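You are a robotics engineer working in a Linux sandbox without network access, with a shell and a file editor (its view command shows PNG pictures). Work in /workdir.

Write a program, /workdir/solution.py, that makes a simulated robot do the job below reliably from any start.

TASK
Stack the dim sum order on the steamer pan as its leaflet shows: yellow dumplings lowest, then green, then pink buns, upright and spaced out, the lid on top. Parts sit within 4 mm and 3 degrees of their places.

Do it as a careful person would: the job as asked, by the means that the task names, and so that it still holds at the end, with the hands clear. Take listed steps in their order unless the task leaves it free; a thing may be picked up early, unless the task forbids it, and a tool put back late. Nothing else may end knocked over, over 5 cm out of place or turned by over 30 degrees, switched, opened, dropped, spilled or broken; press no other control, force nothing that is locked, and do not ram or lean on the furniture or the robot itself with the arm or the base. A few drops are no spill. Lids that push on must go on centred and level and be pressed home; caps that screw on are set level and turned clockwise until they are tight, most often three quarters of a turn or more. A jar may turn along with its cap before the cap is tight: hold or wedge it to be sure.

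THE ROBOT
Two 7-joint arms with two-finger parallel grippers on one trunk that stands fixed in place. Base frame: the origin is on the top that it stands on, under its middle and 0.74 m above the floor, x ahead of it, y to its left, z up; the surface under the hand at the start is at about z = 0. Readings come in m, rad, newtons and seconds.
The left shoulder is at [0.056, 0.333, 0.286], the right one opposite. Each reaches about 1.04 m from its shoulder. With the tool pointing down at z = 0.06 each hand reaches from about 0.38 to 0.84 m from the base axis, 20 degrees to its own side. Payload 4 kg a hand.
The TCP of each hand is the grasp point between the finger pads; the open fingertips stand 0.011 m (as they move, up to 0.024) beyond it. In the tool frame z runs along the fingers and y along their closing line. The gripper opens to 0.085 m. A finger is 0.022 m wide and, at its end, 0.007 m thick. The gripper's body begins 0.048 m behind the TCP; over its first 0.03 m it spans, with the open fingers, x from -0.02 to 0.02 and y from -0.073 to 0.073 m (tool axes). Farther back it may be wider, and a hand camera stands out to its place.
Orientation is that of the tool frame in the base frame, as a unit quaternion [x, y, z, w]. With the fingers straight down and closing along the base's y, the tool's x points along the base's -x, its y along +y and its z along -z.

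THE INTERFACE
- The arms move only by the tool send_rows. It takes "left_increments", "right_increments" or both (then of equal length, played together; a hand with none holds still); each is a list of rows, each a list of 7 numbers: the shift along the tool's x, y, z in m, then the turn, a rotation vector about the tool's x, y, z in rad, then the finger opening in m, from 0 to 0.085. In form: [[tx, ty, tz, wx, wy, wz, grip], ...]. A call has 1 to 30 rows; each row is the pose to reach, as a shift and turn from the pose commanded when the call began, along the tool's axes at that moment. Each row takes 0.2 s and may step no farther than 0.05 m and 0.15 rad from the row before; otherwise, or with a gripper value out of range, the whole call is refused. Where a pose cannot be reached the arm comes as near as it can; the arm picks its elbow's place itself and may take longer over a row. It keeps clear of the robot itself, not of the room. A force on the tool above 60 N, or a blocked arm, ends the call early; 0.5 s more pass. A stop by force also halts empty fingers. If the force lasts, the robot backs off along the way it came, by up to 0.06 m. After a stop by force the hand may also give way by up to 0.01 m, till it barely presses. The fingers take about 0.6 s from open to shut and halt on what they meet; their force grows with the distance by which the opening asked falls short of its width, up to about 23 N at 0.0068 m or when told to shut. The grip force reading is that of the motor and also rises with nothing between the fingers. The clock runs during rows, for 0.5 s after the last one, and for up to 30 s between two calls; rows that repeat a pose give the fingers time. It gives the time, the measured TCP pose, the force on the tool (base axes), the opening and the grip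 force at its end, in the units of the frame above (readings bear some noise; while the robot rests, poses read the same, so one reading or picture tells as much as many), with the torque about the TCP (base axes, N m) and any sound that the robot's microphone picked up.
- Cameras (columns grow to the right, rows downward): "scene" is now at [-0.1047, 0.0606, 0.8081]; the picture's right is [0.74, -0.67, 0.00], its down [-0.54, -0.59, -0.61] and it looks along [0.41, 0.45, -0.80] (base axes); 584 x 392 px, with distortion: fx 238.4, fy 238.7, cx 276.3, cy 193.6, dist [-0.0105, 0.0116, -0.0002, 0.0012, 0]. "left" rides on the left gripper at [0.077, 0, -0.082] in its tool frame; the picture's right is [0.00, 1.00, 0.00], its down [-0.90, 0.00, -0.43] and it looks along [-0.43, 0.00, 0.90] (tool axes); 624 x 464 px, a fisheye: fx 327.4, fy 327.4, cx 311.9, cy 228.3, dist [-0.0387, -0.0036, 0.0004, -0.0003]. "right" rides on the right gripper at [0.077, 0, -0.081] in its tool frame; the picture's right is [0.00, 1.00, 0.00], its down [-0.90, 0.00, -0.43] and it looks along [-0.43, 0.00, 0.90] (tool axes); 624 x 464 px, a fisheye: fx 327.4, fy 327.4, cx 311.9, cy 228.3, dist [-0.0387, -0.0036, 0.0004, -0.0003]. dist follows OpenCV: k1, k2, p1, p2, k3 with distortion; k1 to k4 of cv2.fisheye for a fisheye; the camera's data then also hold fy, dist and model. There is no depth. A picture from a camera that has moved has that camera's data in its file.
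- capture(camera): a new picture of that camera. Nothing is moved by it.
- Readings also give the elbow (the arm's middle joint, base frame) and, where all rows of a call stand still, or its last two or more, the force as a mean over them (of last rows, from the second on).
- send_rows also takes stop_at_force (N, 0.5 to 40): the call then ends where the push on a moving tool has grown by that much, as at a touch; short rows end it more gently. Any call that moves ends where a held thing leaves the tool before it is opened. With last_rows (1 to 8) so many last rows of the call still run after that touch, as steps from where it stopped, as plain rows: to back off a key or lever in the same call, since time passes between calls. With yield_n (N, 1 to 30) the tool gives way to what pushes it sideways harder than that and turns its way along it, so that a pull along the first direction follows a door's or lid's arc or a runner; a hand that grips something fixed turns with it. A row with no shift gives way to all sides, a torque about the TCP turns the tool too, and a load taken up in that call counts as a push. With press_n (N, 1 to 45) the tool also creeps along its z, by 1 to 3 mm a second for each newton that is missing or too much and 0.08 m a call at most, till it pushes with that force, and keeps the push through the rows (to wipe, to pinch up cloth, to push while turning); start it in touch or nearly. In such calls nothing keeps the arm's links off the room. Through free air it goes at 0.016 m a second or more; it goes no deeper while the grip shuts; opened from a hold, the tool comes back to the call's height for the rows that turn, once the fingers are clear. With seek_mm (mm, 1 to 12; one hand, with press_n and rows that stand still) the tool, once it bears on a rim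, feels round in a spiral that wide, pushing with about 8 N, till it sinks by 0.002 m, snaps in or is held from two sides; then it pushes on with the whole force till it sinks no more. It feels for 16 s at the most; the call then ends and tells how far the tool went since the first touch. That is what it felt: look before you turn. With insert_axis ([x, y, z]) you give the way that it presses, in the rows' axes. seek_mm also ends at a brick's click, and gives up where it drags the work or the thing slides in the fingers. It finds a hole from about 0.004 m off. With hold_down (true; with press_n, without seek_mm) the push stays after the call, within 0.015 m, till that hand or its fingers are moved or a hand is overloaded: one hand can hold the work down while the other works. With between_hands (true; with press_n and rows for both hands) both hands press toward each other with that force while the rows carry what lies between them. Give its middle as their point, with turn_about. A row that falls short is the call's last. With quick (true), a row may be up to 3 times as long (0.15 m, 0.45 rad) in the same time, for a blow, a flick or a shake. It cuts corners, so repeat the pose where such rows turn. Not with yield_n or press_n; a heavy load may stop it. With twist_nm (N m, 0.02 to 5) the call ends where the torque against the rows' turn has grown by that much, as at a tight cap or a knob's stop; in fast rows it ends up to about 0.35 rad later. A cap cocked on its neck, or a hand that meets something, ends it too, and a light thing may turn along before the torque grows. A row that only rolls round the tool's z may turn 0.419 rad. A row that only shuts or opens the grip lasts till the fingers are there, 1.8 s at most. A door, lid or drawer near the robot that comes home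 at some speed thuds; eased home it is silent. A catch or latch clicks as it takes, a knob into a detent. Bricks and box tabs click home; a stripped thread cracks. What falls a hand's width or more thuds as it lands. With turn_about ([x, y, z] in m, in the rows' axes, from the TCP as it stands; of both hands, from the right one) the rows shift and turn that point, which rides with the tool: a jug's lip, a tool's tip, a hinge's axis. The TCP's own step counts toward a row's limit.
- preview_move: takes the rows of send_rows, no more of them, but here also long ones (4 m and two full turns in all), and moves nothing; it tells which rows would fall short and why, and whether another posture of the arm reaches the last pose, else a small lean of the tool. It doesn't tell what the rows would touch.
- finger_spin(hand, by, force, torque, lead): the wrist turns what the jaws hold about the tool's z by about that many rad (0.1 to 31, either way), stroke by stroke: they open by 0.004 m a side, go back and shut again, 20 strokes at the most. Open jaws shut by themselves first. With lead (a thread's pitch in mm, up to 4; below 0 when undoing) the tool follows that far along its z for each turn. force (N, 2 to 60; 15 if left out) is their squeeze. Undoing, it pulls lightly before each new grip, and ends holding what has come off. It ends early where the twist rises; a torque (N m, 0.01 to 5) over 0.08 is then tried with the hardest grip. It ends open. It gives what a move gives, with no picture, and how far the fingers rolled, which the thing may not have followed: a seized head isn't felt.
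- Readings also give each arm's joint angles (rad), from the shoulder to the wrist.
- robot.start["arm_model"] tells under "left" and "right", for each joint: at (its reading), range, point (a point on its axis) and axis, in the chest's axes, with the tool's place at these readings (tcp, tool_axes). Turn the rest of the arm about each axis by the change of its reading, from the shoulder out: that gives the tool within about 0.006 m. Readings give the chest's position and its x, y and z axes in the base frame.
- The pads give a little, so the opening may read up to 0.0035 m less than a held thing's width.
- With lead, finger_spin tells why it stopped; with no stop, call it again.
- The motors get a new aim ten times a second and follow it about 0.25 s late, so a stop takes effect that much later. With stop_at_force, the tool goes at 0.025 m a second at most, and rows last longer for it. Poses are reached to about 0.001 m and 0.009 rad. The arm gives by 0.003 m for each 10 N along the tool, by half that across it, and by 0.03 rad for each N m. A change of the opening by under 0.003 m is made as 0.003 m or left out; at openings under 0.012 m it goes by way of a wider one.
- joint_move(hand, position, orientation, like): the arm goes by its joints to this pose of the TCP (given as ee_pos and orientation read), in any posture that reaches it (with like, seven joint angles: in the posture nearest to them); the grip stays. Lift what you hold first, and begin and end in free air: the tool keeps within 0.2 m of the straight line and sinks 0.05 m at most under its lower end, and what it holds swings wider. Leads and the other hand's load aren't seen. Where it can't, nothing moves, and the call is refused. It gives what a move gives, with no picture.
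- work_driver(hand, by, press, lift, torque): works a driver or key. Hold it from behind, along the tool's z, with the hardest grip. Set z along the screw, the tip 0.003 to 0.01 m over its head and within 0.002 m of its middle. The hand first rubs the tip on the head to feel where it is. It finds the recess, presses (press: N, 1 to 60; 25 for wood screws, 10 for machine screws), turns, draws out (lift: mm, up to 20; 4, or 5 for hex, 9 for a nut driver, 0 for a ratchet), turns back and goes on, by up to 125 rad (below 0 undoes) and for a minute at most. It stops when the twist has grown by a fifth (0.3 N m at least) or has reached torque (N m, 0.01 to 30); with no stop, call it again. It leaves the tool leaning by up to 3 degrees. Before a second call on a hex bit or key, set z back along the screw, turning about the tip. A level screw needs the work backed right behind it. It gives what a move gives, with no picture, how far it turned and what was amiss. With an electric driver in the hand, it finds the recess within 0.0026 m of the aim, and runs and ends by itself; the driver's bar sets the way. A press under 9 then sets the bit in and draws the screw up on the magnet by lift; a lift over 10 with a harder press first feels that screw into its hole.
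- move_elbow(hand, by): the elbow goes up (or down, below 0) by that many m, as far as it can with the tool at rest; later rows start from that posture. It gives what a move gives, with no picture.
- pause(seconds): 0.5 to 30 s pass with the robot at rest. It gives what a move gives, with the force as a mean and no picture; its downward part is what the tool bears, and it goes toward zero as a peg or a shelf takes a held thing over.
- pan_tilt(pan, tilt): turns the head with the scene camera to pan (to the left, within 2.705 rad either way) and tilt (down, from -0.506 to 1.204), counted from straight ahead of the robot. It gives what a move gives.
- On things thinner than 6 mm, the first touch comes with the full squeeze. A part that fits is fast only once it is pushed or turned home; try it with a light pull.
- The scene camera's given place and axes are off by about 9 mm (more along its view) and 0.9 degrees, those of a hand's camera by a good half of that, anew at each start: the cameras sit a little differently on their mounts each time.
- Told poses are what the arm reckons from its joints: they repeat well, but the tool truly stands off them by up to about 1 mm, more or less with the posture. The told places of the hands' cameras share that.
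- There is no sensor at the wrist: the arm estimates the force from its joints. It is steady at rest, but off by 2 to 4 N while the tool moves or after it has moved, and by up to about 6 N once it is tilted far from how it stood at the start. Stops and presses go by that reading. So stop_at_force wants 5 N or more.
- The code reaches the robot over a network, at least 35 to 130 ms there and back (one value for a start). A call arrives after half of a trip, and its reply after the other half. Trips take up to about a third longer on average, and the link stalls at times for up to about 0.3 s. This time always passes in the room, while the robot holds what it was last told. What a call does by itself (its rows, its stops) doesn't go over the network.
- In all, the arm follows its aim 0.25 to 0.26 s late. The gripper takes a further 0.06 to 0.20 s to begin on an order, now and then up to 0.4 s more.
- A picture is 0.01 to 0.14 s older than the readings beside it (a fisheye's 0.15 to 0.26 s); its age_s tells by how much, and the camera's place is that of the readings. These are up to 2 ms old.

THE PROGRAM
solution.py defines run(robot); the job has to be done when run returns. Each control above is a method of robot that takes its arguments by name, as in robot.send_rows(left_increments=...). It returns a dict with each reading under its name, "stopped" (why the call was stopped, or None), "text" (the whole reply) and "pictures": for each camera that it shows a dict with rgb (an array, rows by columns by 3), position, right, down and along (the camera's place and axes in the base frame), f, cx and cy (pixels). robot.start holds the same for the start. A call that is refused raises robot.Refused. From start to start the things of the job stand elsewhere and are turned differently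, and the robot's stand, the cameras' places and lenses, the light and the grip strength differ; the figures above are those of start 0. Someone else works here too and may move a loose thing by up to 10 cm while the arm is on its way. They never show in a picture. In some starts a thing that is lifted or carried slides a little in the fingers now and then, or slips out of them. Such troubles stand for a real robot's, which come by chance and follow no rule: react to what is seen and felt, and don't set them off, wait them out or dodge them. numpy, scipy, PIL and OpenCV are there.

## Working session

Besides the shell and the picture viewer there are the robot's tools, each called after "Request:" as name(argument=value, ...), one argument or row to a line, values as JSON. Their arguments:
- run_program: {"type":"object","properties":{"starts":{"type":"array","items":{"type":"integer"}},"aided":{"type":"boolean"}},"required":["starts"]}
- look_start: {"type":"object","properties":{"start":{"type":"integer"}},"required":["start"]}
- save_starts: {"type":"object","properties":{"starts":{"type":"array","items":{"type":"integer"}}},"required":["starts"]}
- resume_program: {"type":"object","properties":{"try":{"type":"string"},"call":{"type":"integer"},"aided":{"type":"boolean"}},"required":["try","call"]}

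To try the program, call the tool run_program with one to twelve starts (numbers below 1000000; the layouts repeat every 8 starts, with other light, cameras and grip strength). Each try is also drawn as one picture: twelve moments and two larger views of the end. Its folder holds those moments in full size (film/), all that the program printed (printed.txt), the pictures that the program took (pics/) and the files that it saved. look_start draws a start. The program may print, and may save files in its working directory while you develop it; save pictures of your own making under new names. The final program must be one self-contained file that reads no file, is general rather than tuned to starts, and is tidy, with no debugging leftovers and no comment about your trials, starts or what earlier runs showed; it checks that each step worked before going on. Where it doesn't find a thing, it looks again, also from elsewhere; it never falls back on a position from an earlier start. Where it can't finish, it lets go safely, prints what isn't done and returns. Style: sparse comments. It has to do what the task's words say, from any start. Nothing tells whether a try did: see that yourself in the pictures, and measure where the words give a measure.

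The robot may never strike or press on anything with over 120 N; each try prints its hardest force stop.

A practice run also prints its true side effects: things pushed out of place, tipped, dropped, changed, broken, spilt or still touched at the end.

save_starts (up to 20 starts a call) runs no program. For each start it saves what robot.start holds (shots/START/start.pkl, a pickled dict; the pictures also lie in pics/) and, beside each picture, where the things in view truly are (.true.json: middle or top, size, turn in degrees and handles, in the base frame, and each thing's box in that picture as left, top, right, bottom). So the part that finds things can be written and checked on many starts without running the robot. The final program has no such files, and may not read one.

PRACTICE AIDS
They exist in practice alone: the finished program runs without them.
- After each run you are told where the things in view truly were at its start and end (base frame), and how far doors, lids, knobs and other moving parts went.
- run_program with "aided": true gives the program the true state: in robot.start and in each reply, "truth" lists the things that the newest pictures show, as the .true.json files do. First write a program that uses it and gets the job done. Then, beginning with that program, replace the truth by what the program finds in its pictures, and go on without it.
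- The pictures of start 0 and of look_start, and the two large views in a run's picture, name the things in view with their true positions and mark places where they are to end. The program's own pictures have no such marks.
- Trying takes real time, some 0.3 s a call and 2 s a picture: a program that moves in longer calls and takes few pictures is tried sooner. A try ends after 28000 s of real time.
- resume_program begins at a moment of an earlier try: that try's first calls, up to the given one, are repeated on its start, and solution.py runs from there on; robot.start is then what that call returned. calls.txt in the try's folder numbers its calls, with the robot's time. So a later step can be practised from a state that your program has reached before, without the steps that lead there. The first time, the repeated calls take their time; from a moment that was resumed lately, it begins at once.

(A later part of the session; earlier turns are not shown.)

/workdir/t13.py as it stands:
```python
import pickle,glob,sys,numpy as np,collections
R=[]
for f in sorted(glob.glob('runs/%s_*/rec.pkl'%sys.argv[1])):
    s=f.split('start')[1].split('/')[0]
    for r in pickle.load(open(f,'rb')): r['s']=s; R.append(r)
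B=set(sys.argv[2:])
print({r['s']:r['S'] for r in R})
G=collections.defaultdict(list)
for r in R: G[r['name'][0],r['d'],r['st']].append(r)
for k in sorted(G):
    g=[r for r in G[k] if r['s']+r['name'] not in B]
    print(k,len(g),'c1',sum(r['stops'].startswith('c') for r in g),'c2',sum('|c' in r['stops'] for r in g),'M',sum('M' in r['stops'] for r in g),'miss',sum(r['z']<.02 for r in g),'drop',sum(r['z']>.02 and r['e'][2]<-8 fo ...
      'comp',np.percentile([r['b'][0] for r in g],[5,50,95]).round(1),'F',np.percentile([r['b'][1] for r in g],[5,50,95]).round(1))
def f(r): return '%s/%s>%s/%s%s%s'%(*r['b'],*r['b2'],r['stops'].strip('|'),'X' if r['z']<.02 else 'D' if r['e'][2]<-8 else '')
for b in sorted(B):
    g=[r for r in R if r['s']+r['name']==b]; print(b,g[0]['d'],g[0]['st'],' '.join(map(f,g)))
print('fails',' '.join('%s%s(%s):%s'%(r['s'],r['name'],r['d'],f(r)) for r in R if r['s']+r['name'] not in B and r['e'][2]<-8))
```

Request:
run_program(
  starts=[8,10,44,43,36],
  aided=true,
)

```text
start 8: the program ran to its end; ended at 1153 s after 1022 calls; force stops 0; side effects: none; picture: runs/020_start8/film.png
truly, at the start (base frame, m): dim sum basket middle [0.548, 0.223, 0.04], turned 82.0 degrees; pork dumpling middle [0.657, 0.729, 0.03], turned 82.0 degrees; pork dumpling middle [0.606, 0.811, 0.03], turned 132.0 degrees; pork dumpling middle [0.544, 0.82, 0.03], turned -178.0 degrees; pork dumpling middle [0.411, 0.764, 0.03], turned -128.0 degrees; dim sum basket middle [0.375, 0.238, 0.04], turned 82.0 degrees; chive dumpling middle [0.667, 0.803, 0.032], turned 82.0 degrees; chive dumpling middle [0.534, 0.747, 0.032], turned 132.0 degrees; chive dumpling middle [0.421, 0.837, 0.032], turned -178.0 degrees; dim sum basket middle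 [0.399, 0.411, 0.04], turned 82.0 degrees; peach bun middle [0.595, 0.738, 0.034], turned 82.0 degrees; peach bun middle [0.472, 0.755, 0.034], turned 132.0 degrees; peach bun middle [0.483, 0.828, 0.034], turned -178.0 degrees; dim sum lid middle [0.424, 0.614, 0.042], turned 82.0 degrees; staff t-shirt middle [0.261, 0.004, 0.044], its own corners (two of the hem, then the upper outer ends) [[0.356, -0.001, 0.004], [0.248, -0.014, 0.002], [0.359, 0.121, 0.012], [0.322, -0.065, 0.001]], the middle of its top edge [0.156, 0.051, 0.005], 12% lying open; dim sum leaflet middle [0.221, 0.59, 0.133], turned 82.0 degrees
truly, at the end (base frame, m): dim sum basket middle [0.548, 0.223, 0.04], turned 82.0 degrees; pork dumpling middle [0.654, 0.728, 0.03], turned 80.0 degrees; pork dumpling middle [0.606, 0.812, 0.03], turned 120.0 degrees; pork dumpling middle [0.542, 0.818, 0.03], turned -180.0 degrees; pork dumpling middle [0.412, 0.763, 0.03], turned -133.0 degrees; dim sum basket middle [0.375, 0.238, 0.04], turned 82.0 degrees; chive dumpling middle [0.667, 0.806, 0.032], turned 82.0 degrees; chive dumpling middle [0.536, 0.746, 0.032], turned 130.0 degrees; chive dumpling middle [0.423, 0.835, 0.032], turned 178.0 degrees; dim sum basket middle [0.399, 0.411, 0.04], turned 82.0 degrees; peach bun middle [0.597, 0.738, 0.034], turned 81.0 degrees; peach bun middle [0.475, 0.754, 0.034], turned 132.0 degrees; peach bun middle [0.483, 0.827, 0.034], turned 180.0 degrees; dim sum lid middle [0.424, 0.614, 0.042], turned 82.0 degrees; dim sum tray middle [0.539, 0.783, 0.018], turned 82.0 degrees; dim sum board middle [0.5, 0.508, 0.006], turned 82.0 degrees

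start 10: the program ran to its end; ended at 1107 s after 975 calls; force stops 0; side effects: none; picture: runs/020_start10/film.png
truly, at the start (base frame, m): dim sum basket middle [0.581, 0.152, 0.04], turned 78.0 degrees; pork dumpling middle [0.725, 0.649, 0.03], turned 78.0 degrees; pork dumpling middle [0.68, 0.734, 0.03], turned 128.0 degrees; pork dumpling middle [0.619, 0.747, 0.03], turned 178.0 degrees; pork dumpling middle [0.482, 0.701, 0.03], turned -132.0 degrees; dim sum basket middle [0.409, 0.179, 0.04], turned 78.0 degrees; chive dumpling middle [0.74, 0.721, 0.032], turned 78.0 degrees; chive dumpling middle [0.604, 0.675, 0.032], turned 128.0 degrees; chive dumpling middle [0.498, 0.773, 0.032], turned 178.0 degrees; dim sum basket middle [0.445, 0.35, 0.04], turned 78.0 degrees; peach bun middle [0.664, 0.662, 0.034], turned 78.0 degrees; peach bun middle [0.543, 0.688, 0.034], turned 128.0 degrees; peach bun middle [0.558, 0.76, 0.034], turned 178.0 degrees; dim sum lid middle [0.485, 0.551, 0.042], turned 78.0 degrees; folded staff t-shirt middle [0.388, -0.334, 0.029], turned 79.0 degrees; folded staff t-shirt middle [0.395, -0.329, 0.01], turned 77.0 degrees
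truly, at the end (base frame, m): dim sum basket middle [0.581, 0.152, 0.04], turned 78.0 degrees; pork dumpling middle [0.729, 0.646, 0.03], turned 66.0 degrees; pork dumpling middle [0.684, 0.744, 0.03], turned 124.0 degrees; pork dumpling middle [0.641, 0.727, 0.03], turned -179.0 degrees; pork dumpling middle [0.483, 0.702, 0.03], turned -139.0 degrees; dim sum basket middle [0.409, 0.179, 0.04], turned 78.0 degrees; chive dumpling middle [0.673, 0.715, 0.032], turned 42.0 degrees; chive dumpling middle [0.605, 0.673, 0.032], turned 128.0 degrees; chive dumpling middle [0.5, 0.773, 0.032], turned 177.0 degrees; dim sum basket middle [0.445, 0.35, 0.04], turned 78.0 degrees; peach bun middle [0.664, 0.657, 0.034], turned 75.0 degrees; peach bun middle [0.544, 0.685, 0.034], turned 126.0 degrees; peach bun middle [0.56, 0.758, 0.034], turned -178.0 degrees; dim sum lid middle [0.485, 0.551, 0.042], turned 78.0 degrees; dim sum tray middle [0.611, 0.711, 0.018], turned 78.0 degrees; dim sum board middle [0.553, 0.439, 0.006], turned 78.0 degrees

start 44: the program ran to its end; ended at 1202 s after 1010 calls; force stops 0; side effects: none; picture: runs/020_start44/film.png
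truly, at the start (base frame, m): dim sum basket middle [0.572, 0.184, 0.04], turned 78.0 degrees; pork dumpling middle [0.716, 0.681, 0.03], turned 78.0 degrees; pork dumpling middle [0.671, 0.766, 0.03], turned 128.0 degrees; pork dumpling middle [0.611, 0.779, 0.03], turned 178.0 degrees; pork dumpling middle [0.474, 0.733, 0.03], turned -132.0 degrees; dim sum basket middle [0.4, 0.211, 0.04], turned 78.0 degrees; chive dumpling middle [0.732, 0.753, 0.032], turned 78.0 degrees; chive dumpling middle [0.595, 0.707, 0.032], turned 128.0 degrees; chive dumpling middle [0.489, 0.805, 0.032], turned 178.0 degrees; dim sum basket middle [0.436, 0.382, 0.04], turned 78.0 degrees; peach bun middle [0.656, 0.694, 0.034], turned 78.0 degrees; peach bun middle [0.534, 0.72, 0.034], turned 128.0 degrees; peach bun middle [0.55, 0.792, 0.034], turned 178.0 degrees; dim sum lid middle [0.476, 0.583, 0.042], turned 78.0 degrees; dim sum leaflet middle [0.259, 0.617, 0.133], turned 72.0 degrees; staff t-shirt middle [0.27, -0.015, 0.044], its own corners (two of the hem, then the upper outer ends) [[0.364, -0.026, 0.004], [0.255, -0.031, 0.002], [0.375, 0.095, 0.012], [0.325, -0.088, 0.001]], the middle of its top edge [0.168, 0.04, 0.005], 12% lying open
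truly, at the end (base frame, m): dim sum basket middle [0.572, 0.184, 0.04], turned 78.0 degrees; pork dumpling middle [0.719, 0.682, 0.03], turned 88.0 degrees; pork dumpling middle [0.673, 0.767, 0.03], turned 132.0 degrees; pork dumpling middle [0.611, 0.778, 0.03], turned 172.0 degrees; pork dumpling middle [0.471, 0.735, 0.03], turned -134.0 degrees; dim sum basket middle [0.4, 0.211, 0.04], turned 78.0 degrees; chive dumpling middle [0.733, 0.753, 0.032], turned 76.0 degrees; chive dumpling middle [0.595, 0.707, 0.032], turned 130.0 degrees; chive dumpling middle [0.49, 0.807, 0.032], turned 172.0 degrees; dim sum basket middle [0.436, 0.382, 0.04], turned 78.0 degrees; peach bun middle [0.655, 0.695, 0.034], turned 80.0 degrees; peach bun middle [0.535, 0.719, 0.034], turned 124.0 degrees; peach bun middle [0.551, 0.791, 0.034], turned 172.0 degrees; dim sum lid middle [0.476, 0.583, 0.042], turned 78.0 degrees; dim sum tray middle [0.603, 0.743, 0.018], turned 78.0 degrees; dim sum leaflet middle [0.259, 0.617, 0.133], turned 72.0 degrees

start 43: the program ran to its end; ended at 1192 s after 1043 calls; force stops 0; side effects: dimsum pork1 broken; dimsum pork4 broken; picture: runs/020_start43/film.png
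truly, at the start (base frame, m): dim sum basket middle [0.574, 0.185, 0.04], turned 80.0 degrees; pork dumpling middle [0.702, 0.686, 0.03], turned 80.0 degrees; pork dumpling middle [0.655, 0.77, 0.03], turned 130.0 degrees; pork dumpling middle [0.594, 0.781, 0.03], turned 180.0 degrees; pork dumpling middle [0.458, 0.731, 0.03], turned -130.0 degrees; dim sum basket middle [0.401, 0.207, 0.04], turned 80.0 degrees; chive dumpling middle [0.716, 0.759, 0.032], turned 80.0 degrees; chive dumpling middle [0.58, 0.709, 0.032], turned 130.0 degrees; chive dumpling middle [0.472, 0.803, 0.032], turned 180.0 degrees; dim sum basket middle [0.432, 0.379, 0.04], turned 80.0 degrees; peach bun middle [0.641, 0.697, 0.034], turned 80.0 degrees; peach bun middle [0.519, 0.72, 0.034], turned 130.0 degrees; peach bun middle [0.533, 0.792, 0.034], turned 180.0 degrees; dim sum lid middle [0.466, 0.581, 0.042], turned 80.0 degrees; staff t-shirt middle [0.278, -0.023, 0.044], its own corners (two of the hem, then the upper outer ends) [[0.372, -0.031, 0.004], [0.264, -0.04, 0.002], [0.38, 0.09, 0.012], [0.336, -0.094, 0.001]], the middle of its top edge [0.175, 0.029, 0.005], 12% lying open; dim sum leaflet middle [0.248, 0.59, 0.133], turned 79.0 degrees
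truly, at the end (base frame, m): dim sum basket middle [0.574, 0.185, 0.04], turned 80.0 degrees; pork dumpling middle [0.704, 0.686, 0.03], turned 76.0 degrees; pork dumpling middle [0.655, 0.766, 0.03], turned 130.0 degrees; pork dumpling middle [0.595, 0.78, 0.03], turned 179.0 degrees; pork dumpling middle [0.455, 0.728, 0.03], turned -124.0 degrees; dim sum basket middle [0.401, 0.207, 0.04], turned 80.0 degrees; chive dumpling middle [0.714, 0.759, 0.032], turned 79.0 degrees; chive dumpling middle [0.583, 0.707, 0.032], turned 127.0 degrees; chive dumpling middle [0.472, 0.802, 0.032], turned 173.0 degrees; dim sum basket middle [0.432, 0.379, 0.04], turned 80.0 degrees; peach bun middle [0.642, 0.702, 0.034], turned 80.0 degrees; peach bun middle [0.519, 0.718, 0.034], turned 126.0 degrees; peach bun middle [0.533, 0.79, 0.034], turned 175.0 degrees; dim sum lid middle [0.466, 0.581, 0.042], turned 80.0 degrees; dim sum tray middle [0.587, 0.745, 0.018], turned 80.0 degrees; dim sum board middle [0.537, 0.471, 0.006], turned 80.0 degrees

start 36: the program ran to its end; ended at 28 s after 15 calls; force stops 0; side effects: dimsum pork1 broken; dimsum pork1 is still touched; picture: runs/020_start36/film.png
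truly, at the start (base frame, m): dim sum basket middle [0.572, 0.184, 0.04], turned 78.0 degrees; pork dumpling middle [0.716, 0.681, 0.03], turned 78.0 degrees; pork dumpling middle [0.671, 0.766, 0.03], turned 128.0 degrees; pork dumpling middle [0.611, 0.779, 0.03], turned 178.0 degrees; pork dumpling middle [0.474, 0.733, 0.03], turned -132.0 degrees; dim sum basket middle [0.4, 0.211, 0.04], turned 78.0 degrees; chive dumpling middle [0.732, 0.753, 0.032], turned 78.0 degrees; chive dumpling middle [0.595, 0.707, 0.032], turned 128.0 degrees; chive dumpling middle [0.489, 0.805, 0.032], turned 178.0 degrees; dim sum basket middle [0.436, 0.382, 0.04], turned 78.0 degrees; peach bun middle [0.656, 0.694, 0.034], turned 78.0 degrees; peach bun middle [0.534, 0.72, 0.034], turned 128.0 degrees; peach bun middle [0.55, 0.792, 0.034], turned 178.0 degrees; dim sum lid middle [0.476, 0.583, 0.042], turned 78.0 degrees; dim sum leaflet middle [0.259, 0.617, 0.133], turned 72.0 degrees; staff t-shirt middle [0.27, -0.015, 0.044], its own corners (two of the hem, then the upper outer ends) [[0.364, -0.026, 0.004], [0.255, -0.031, 0.002], [0.375, 0.095, 0.012], [0.325, -0.088, 0.001]], the middle of its top edge [0.168, 0.04, 0.005], 12% lying open
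truly, at the end (base frame, m): dim sum basket middle [0.572, 0.184, 0.04], turned 78.0 degrees; pork dumpling middle [0.731, 0.694, 0.024], turned 61.0 degrees; pork dumpling middle [0.671, 0.766, 0.03], turned 128.0 degrees; pork dumpling middle [0.611, 0.779, 0.03], turned 178.0 degrees; pork dumpling middle [0.474, 0.733, 0.03], turned -132.0 degrees; dim sum basket middle [0.4, 0.211, 0.04], turned 78.0 degrees; chive dumpling middle [0.732, 0.753, 0.032], turned 78.0 degrees; chive dumpling middle [0.595, 0.707, 0.032], turned 128.0 degrees; dim sum basket middle [0.436, 0.382, 0.04], turned 78.0 degrees; peach bun middle [0.656, 0.694, 0.034], turned 78.0 degrees; peach bun middle [0.534, 0.72, 0.034], turned 128.0 degrees; peach bun middle [0.55, 0.792, 0.034], turned 178.0 degrees; dim sum lid middle [0.476, 0.583, 0.042], turned 78.0 degrees; dim sum tray middle [0.603, 0.743, 0.018], turned 78.0 degrees; steamer pan middle [0.603, 0.458, 0.032], turned 78.0 degrees; dim sum board middle [0.544, 0.471, 0.006], turned 78.0 degrees
the left hand cannot reach [0.711 0.68  0.045]
```

```bash
cd /workdir && ls && wc -l src/*.py && cat b.sh && python3 t13.py 020 43y1 43y4 2>&1 | tail -30
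```

```text
__pycache__
b.sh
cam.py
clean.py
data.py
e1.py
e10.py
e11.py
e12.py
e13.py
e2.py
e3.py
e4.py
e5.py
e6.py
e7.py
e8.py
e9.py
lib0.py
lib1.py
mk.sh
mont.py
mounts.pkl
pics
runs
shots
solution.py
src
start0
t1.py
t10.py
t11.py
t12.py
t13.py
t14.py
t15.py
t16.py
t2.py
t3.py
t4.py
t5.py
t6.py
t7.py
t8.py
t9.py
v
vis.py
   71 src/dbg.py
  540 src/j.py
  173 src/m.py
  132 src/v0.py
   99 src/v1.py
  210 src/v2.py
 1225 total
#!/bin/bash
cd /workdir; cat src/v0.py src/v1.py src/v2.py src/m.py src/j.py > clean.py
if [ "$1" = final ]; then cp clean.py solution.py; else cat clean.py src/dbg.py $1 > solution.py; fi
python3 -m py_compile solution.py && python3 -m pyflakes clean.py 2>/dev/null
{'10': 20.3, '43': 33.1, '44': 29.4, '8': 15.4}
('g', 2, 2.1) 36 c1 0 c2 4 M 0 miss 0 drop 0 slid 0 comp [0.5 1.2 1.8] F [0.1 1.2 1.5]
('g', 2.6, 2.1) 30 c1 0 c2 3 M 1 miss 0 drop 1 slid 0 comp [1.2 1.8 2.3] F [0.5 1.4 2. ]
('g', 3.2, 2.1) 36 c1 0 c2 6 M 0 miss 1 drop 0 slid 0 comp [1.4 2.2 2.9] F [0.1 1.4 2.2]
('p', 2, 2.1) 36 c1 0 c2 4 M 0 miss 0 drop 0 slid 0 comp [0.1 1.2 1.7] F [0.5 1.  1.5]
('p', 2.6, 2.1) 36 c1 0 c2 1 M 1 miss 0 drop 0 slid 0 comp [1.2 1.7 2.4] F [0.3 1.  1.8]
('p', 3.2, 2.1) 36 c1 0 c2 7 M 0 miss 0 drop 0 slid 0 comp [0.6 2.  2.7] F [0.3 1.6 2.2]
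('y', 2, 2.1) 108 c1 0 c2 1 M 1 miss 0 drop 0 slid 0 comp [1.  1.4 1.9] F [0.3 1.1 1.6]
('y', 2.6, 2.1) 90 c1 0 c2 4 M 0 miss 0 drop 0 slid 0 comp [1.4 1.8 2.6] F [0.3 1.2 2.2]
('y', 3.2, 2.1) 54 c1 0 c2 7 M 1 miss 0 drop 0 slid 0 comp [1.4 2.2 2.8] F [0.7 1.7 2.4]
43y1 3.2 2.1 0.4/0.1>0.4/0.1crrrr 3.0/1.1>3.0/1.5 3.0/0.2>3.0/0.6rr 2.6/0.4>2.6/1.2rr 2.6/0.5>2.6/0.6 2.6/0.0>2.6/0.4 3.0/1.0>3.0/1.7 3.0/0.6>3.0/1.0 2.6/0.4>2.6/1.1 2.6/0.3>2.6/0.4 2.6/1.0>2.6/0.4 3.0/1.8>3.0/0.8 3.0/0.9>3.0/0.7 3.0/0.1>3.0/1.1rr 2.6/0.8>2.6/0.6 2.6/0.5>2.6/0.7 3.0/0.9>3.0/0.6 3.0/0.5>3.0/0.9rr
43y4 3.2 2.1 1.5/0.4>1.5/0.6c 1.9/1.3>1.9/1.0 1.9/0.0>1.5/1.1rr|c 2.2/1.0>2.2/0.6 3.0/1.0>3.0/1.3 2.6/1.2>3.0/1.3rr 2.6/1.0>2.6/0.9rr 2.2/1.2>2.2/1.2 1.9/1.0>2.2/0.7c 2.6/1.5>2.6/1.8 2.2/1.1>2.2/0.5 3.0/1.0>3.0/1.3 2.2/0.0>1.9/1.0c 2.6/1.0>2.6/0.9rr 3.0/0.9>3.0/1.5 2.6/1.2>2.6/1.3 2.6/0.9>2.2/1.2 2.6/0.0>2.2/0.6c
fails 10g1(2.6):1.2/1.5>1.4/0.6MD 8g2(3.2):1.4/0.1>1.4/0.0cX
```

```bash
cd /workdir && cat src/m.py
```

```text
class Trouble(Exception):
    pass


def level(yaw):
    """Tool axes with the fingers straight down and the tool's x toward yaw."""
    x = heading(yaw)
    down = np.broadcast_to(-UP, x.shape)
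    return np.stack([x, np.cross(down, x), down], -1)


def pose(yaw, tilt=0.0):
    """As level, with the fingertips leaning by tilt toward the tool's x."""
    tilt = np.asarray(tilt, float)
    return level(yaw) @ turn(np.stack([0 * tilt, tilt, 0 * tilt], -1))


def swing(start, end):
    """The shortest rotation vector from one direction to another."""
    axis = np.cross(start, end)
    size = np.linalg.norm(axis)
    return axis / max(size, 1e-9) * np.arctan2(size, np.dot(start, end))


def yaw_and_lean(axes):
    lean = swing(-UP, axes[:, 2])
    upright = turn(-lean) @ axes
    return bearing(upright[:, 0]), upright.T @ lean


def fingertip(opening):
    """How far the fingertips stand beyond the TCP."""
    return np.sqrt(0.057 ** 2 - (opening / 2 - 0.005) ** 2) - 0.0325


def hand_balls(opening):
    """Balls (x, y, z, radius) that fill the hand, in the tool frame."""
    gap, tip = opening / 2, fingertip(opening)
    finger = [(x, gap + r, tip - back, r) for x in (-0.007, 0.007)
              for back, r in ((0.004, 0.004), (0.014, 0.0045), (0.026, 0.007))]
    finger += [(0, gap + 0.01, tip - 0.045, 0.016), (0, 0.03 + 0.55 * gap, -0.06, 0.021)]
    body = [(0, 0, -0.1, 0.045), (0, 0, -0.17, 0.048), (0, 0, -0.25, 0.048), (0.08, 0, -0.097, 0.03)]
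    return np.array(finger + [(x, -y, z, r) for x, y, z, r in finger] + body)


def clearance(positions, axes, balls, solids):
    """The least distance from the balls to the solids, for each pose."""
    if not len(solids):
        return np.ones(len(positions))
    x, y, inner, outer, top = np.array(solids).T
    centres = (positions[:, None] + balls[:, :3] @ np.swapaxes(axes, -1, -2))[..., None, :]
    away = np.hypot(centres[..., 0] - x, centres[..., 1] - y)
    beside, above = np.maximum(away - outer, inner - away), centres[..., 2] - top
    gap = np.hypot(np.maximum(beside, 0), np.maximum(above, 0)) + np.minimum(np.maximum(beside, above), 0)
    return (gap - balls[:, 3:]).min((1, 2))


class Arm:
    UPPER, FORE, HAND = 0.421, 0.314, 0.3095

    def __init__(self, robot, side, state):
        self.robot, self.side, self.state = robot, side, state
        self.sign = 1 if side == 'left' else -1
        self.shoulder = np.array(state['chest position']) + [0.056, 0.333 * self.sign, 0]
        self.grip = min(self.reading('opening'), 0.085)
        self.gain = self.mount = None

    def reading(self, name):
        return self.state[f'{self.side}_{name}']

    @property
    def position(self):
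        return np.array(self.reading('ee_pos'))

    @property
    def axes(self):
        return Rotation.from_quat(self.reading('orientation')).as_matrix()

    def posture(self, positions, axes):
        """Stretch of the arm, its elbow's highest place, and the wrist's bend and twist there."""
        line = positions - self.HAND * axes[..., 2] - self.shoulder
        stretch = np.linalg.norm(line, axis=-1, keepdims=True)
        line = line / stretch
        above = UP - line * line[..., 2:]
        above /= np.linalg.norm(above, axis=-1, keepdims=True)
        along = np.minimum((self.UPPER ** 2 + stretch ** 2 - self.FORE ** 2) / (2 * stretch), self.UPPER)
        elbow = line * along + above * np.sqrt(self.UPPER ** 2 - along ** 2)
        forearm = np.einsum('...i,...ij->...j', line * stretch - elbow, axes)
        bend = np.arctan2(np.hypot(forearm[..., 0], forearm[..., 1]), forearm[..., 2])
        return stretch[..., 0], self.shoulder + elbow, bend, np.arctan2(forearm[..., 1], forearm[..., 0])

    def strain(self, positions, axes):
        """How awkward each pose is for the arm: about 1 if tiring, above 100 if out of reach."""
        stretch, _, bend, twist = self.posture(positions, axes)
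        twist = np.abs(twist)
        beyond = (stretch > 0.722) | (stretch < 0.26) | (twist > 2.8) | (bend > 1.95) | (bend < 0.25)
        return (np.maximum(stretch - 0.66, 0) / 0.025) ** 2 + np.maximum(twist - 1.8, 0) ** 2 + 1000.0 * beyond

    def path(self, position, axes, step=0.04):
        """Poses from here to there: round the shoulder, never through the wrist's stop, eased at both ends."""
        ends = []
        for p, r in ((self.position, self.axes), (position, axes)):
            yaw, lean = yaw_and_lean(r)
            ends.append([bearing(p - self.shoulder), flat(p, self.shoulder), p[2], yaw, *lean])
        first, last = np.array(ends)
        change = last - first
        change[0] = wrap(change[0])
        twisting = float(self.posture(position, axes)[3]) + self.sign * self.reading('joint angles')[6]
        change[3] = change[0] + twisting + wrap(change[3] - change[0] - twisting)
        length = np.linalg.norm([change[0] * max(first[1], last[1]), change[1], change[2]])
        count = max(length / step, np.linalg.norm(change[3:]) / 0.135, 0.01)
        weights = np.ones(int(np.ceil(count)))
        if count > 0.7:
            weights = np.concatenate([[0.3, 0.7], np.ones(max(int(np.ceil(count - 2)), 0)), [0.7, 0.3]])
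        way = first + np.cumsum(weights)[:, None] / weights.sum() * change
        positions = self.shoulder * [1, 1, 0] + heading(way[:, 0]) * way[:, 1:2] + way[:, 2:3] * UP
        return positions, level(way[:, 3]) @ turn(way[:, 4:])

    def rows(self, positions, axes):
        shifts = (positions - self.position) @ self.axes
        turns = Rotation.from_matrix(self.axes.T @ axes).as_rotvec()
        return np.column_stack([shifts, turns, np.full(len(shifts), self.grip)]).tolist()

    def send(self, rows, **options):
        self.state.update(self.robot.send_rows(**{f'{self.side}_increments': rows}, **options))
        stopped = self.state['stopped'] or ''
        if 'limit' in stopped or 'blocked' in stopped:
            raise Trouble(stopped)
        return stopped

    def go(self, position, axes=None, step=0.04, within=0.0015):
        position, axes = np.array(position, float), self.axes if axes is None else axes
        tries = 0
        while tries < 4:
            miss = np.linalg.norm(position - self.position)
            skew = Rotation.from_matrix(self.axes.T @ axes).magnitude()
            if miss < (within if tries else within / 4) and skew < 8 * within:
                return
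            positions, frames = self.path(position, axes, step)
            self.send(self.rows(positions[:22], frames[:22]))
            tries += 1 if len(positions) <= 22 else 0.25
        if np.linalg.norm(position - self.position) > 0.004:
            raise Trouble(f'the {self.side} hand cannot reach {np.round(position, 3)}')

    def touch(self, position, force, step=0.002):
        """Creeps toward position; tells whether the tool met something."""
        count = int(np.clip(np.ceil(np.linalg.norm(position - self.position) / step), 1, 30))
        positions = np.linspace(self.position, position, count + 1)[1:]
        return 'force' in self.send(self.rows(positions, np.stack([self.axes] * count)), stop_at_force=force)

    def set_grip(self, opening, rows=2):
        self.grip = float(np.clip(opening, 0, 0.085))
        for _ in range(3):
            if not self.send([[0.0] * 6 + [self.grip]] * rows):
                return

    def raise_elbow(self):
        highest = self.posture(self.position, self.axes)[1]
        if np.linalg.norm(highest - self.reading('elbow')) > 0.07:
            rise = float(highest[2] - self.reading('elbow')[2])
            try:
                self.state.update(self.robot.move_elbow(hand=self.side, by=max(rise, 0) + 0.02))
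            except self.robot.Refused:
                pass

    def view(self):
        self.state.update(self.robot.capture(camera=self.side))
        view = View(self.state['pictures'][self.side], self.gain, self.mount)
        view.hide_fingers(self.position, self.axes, self.reading('opening'))
        self.gain = view.gain
        return view
```

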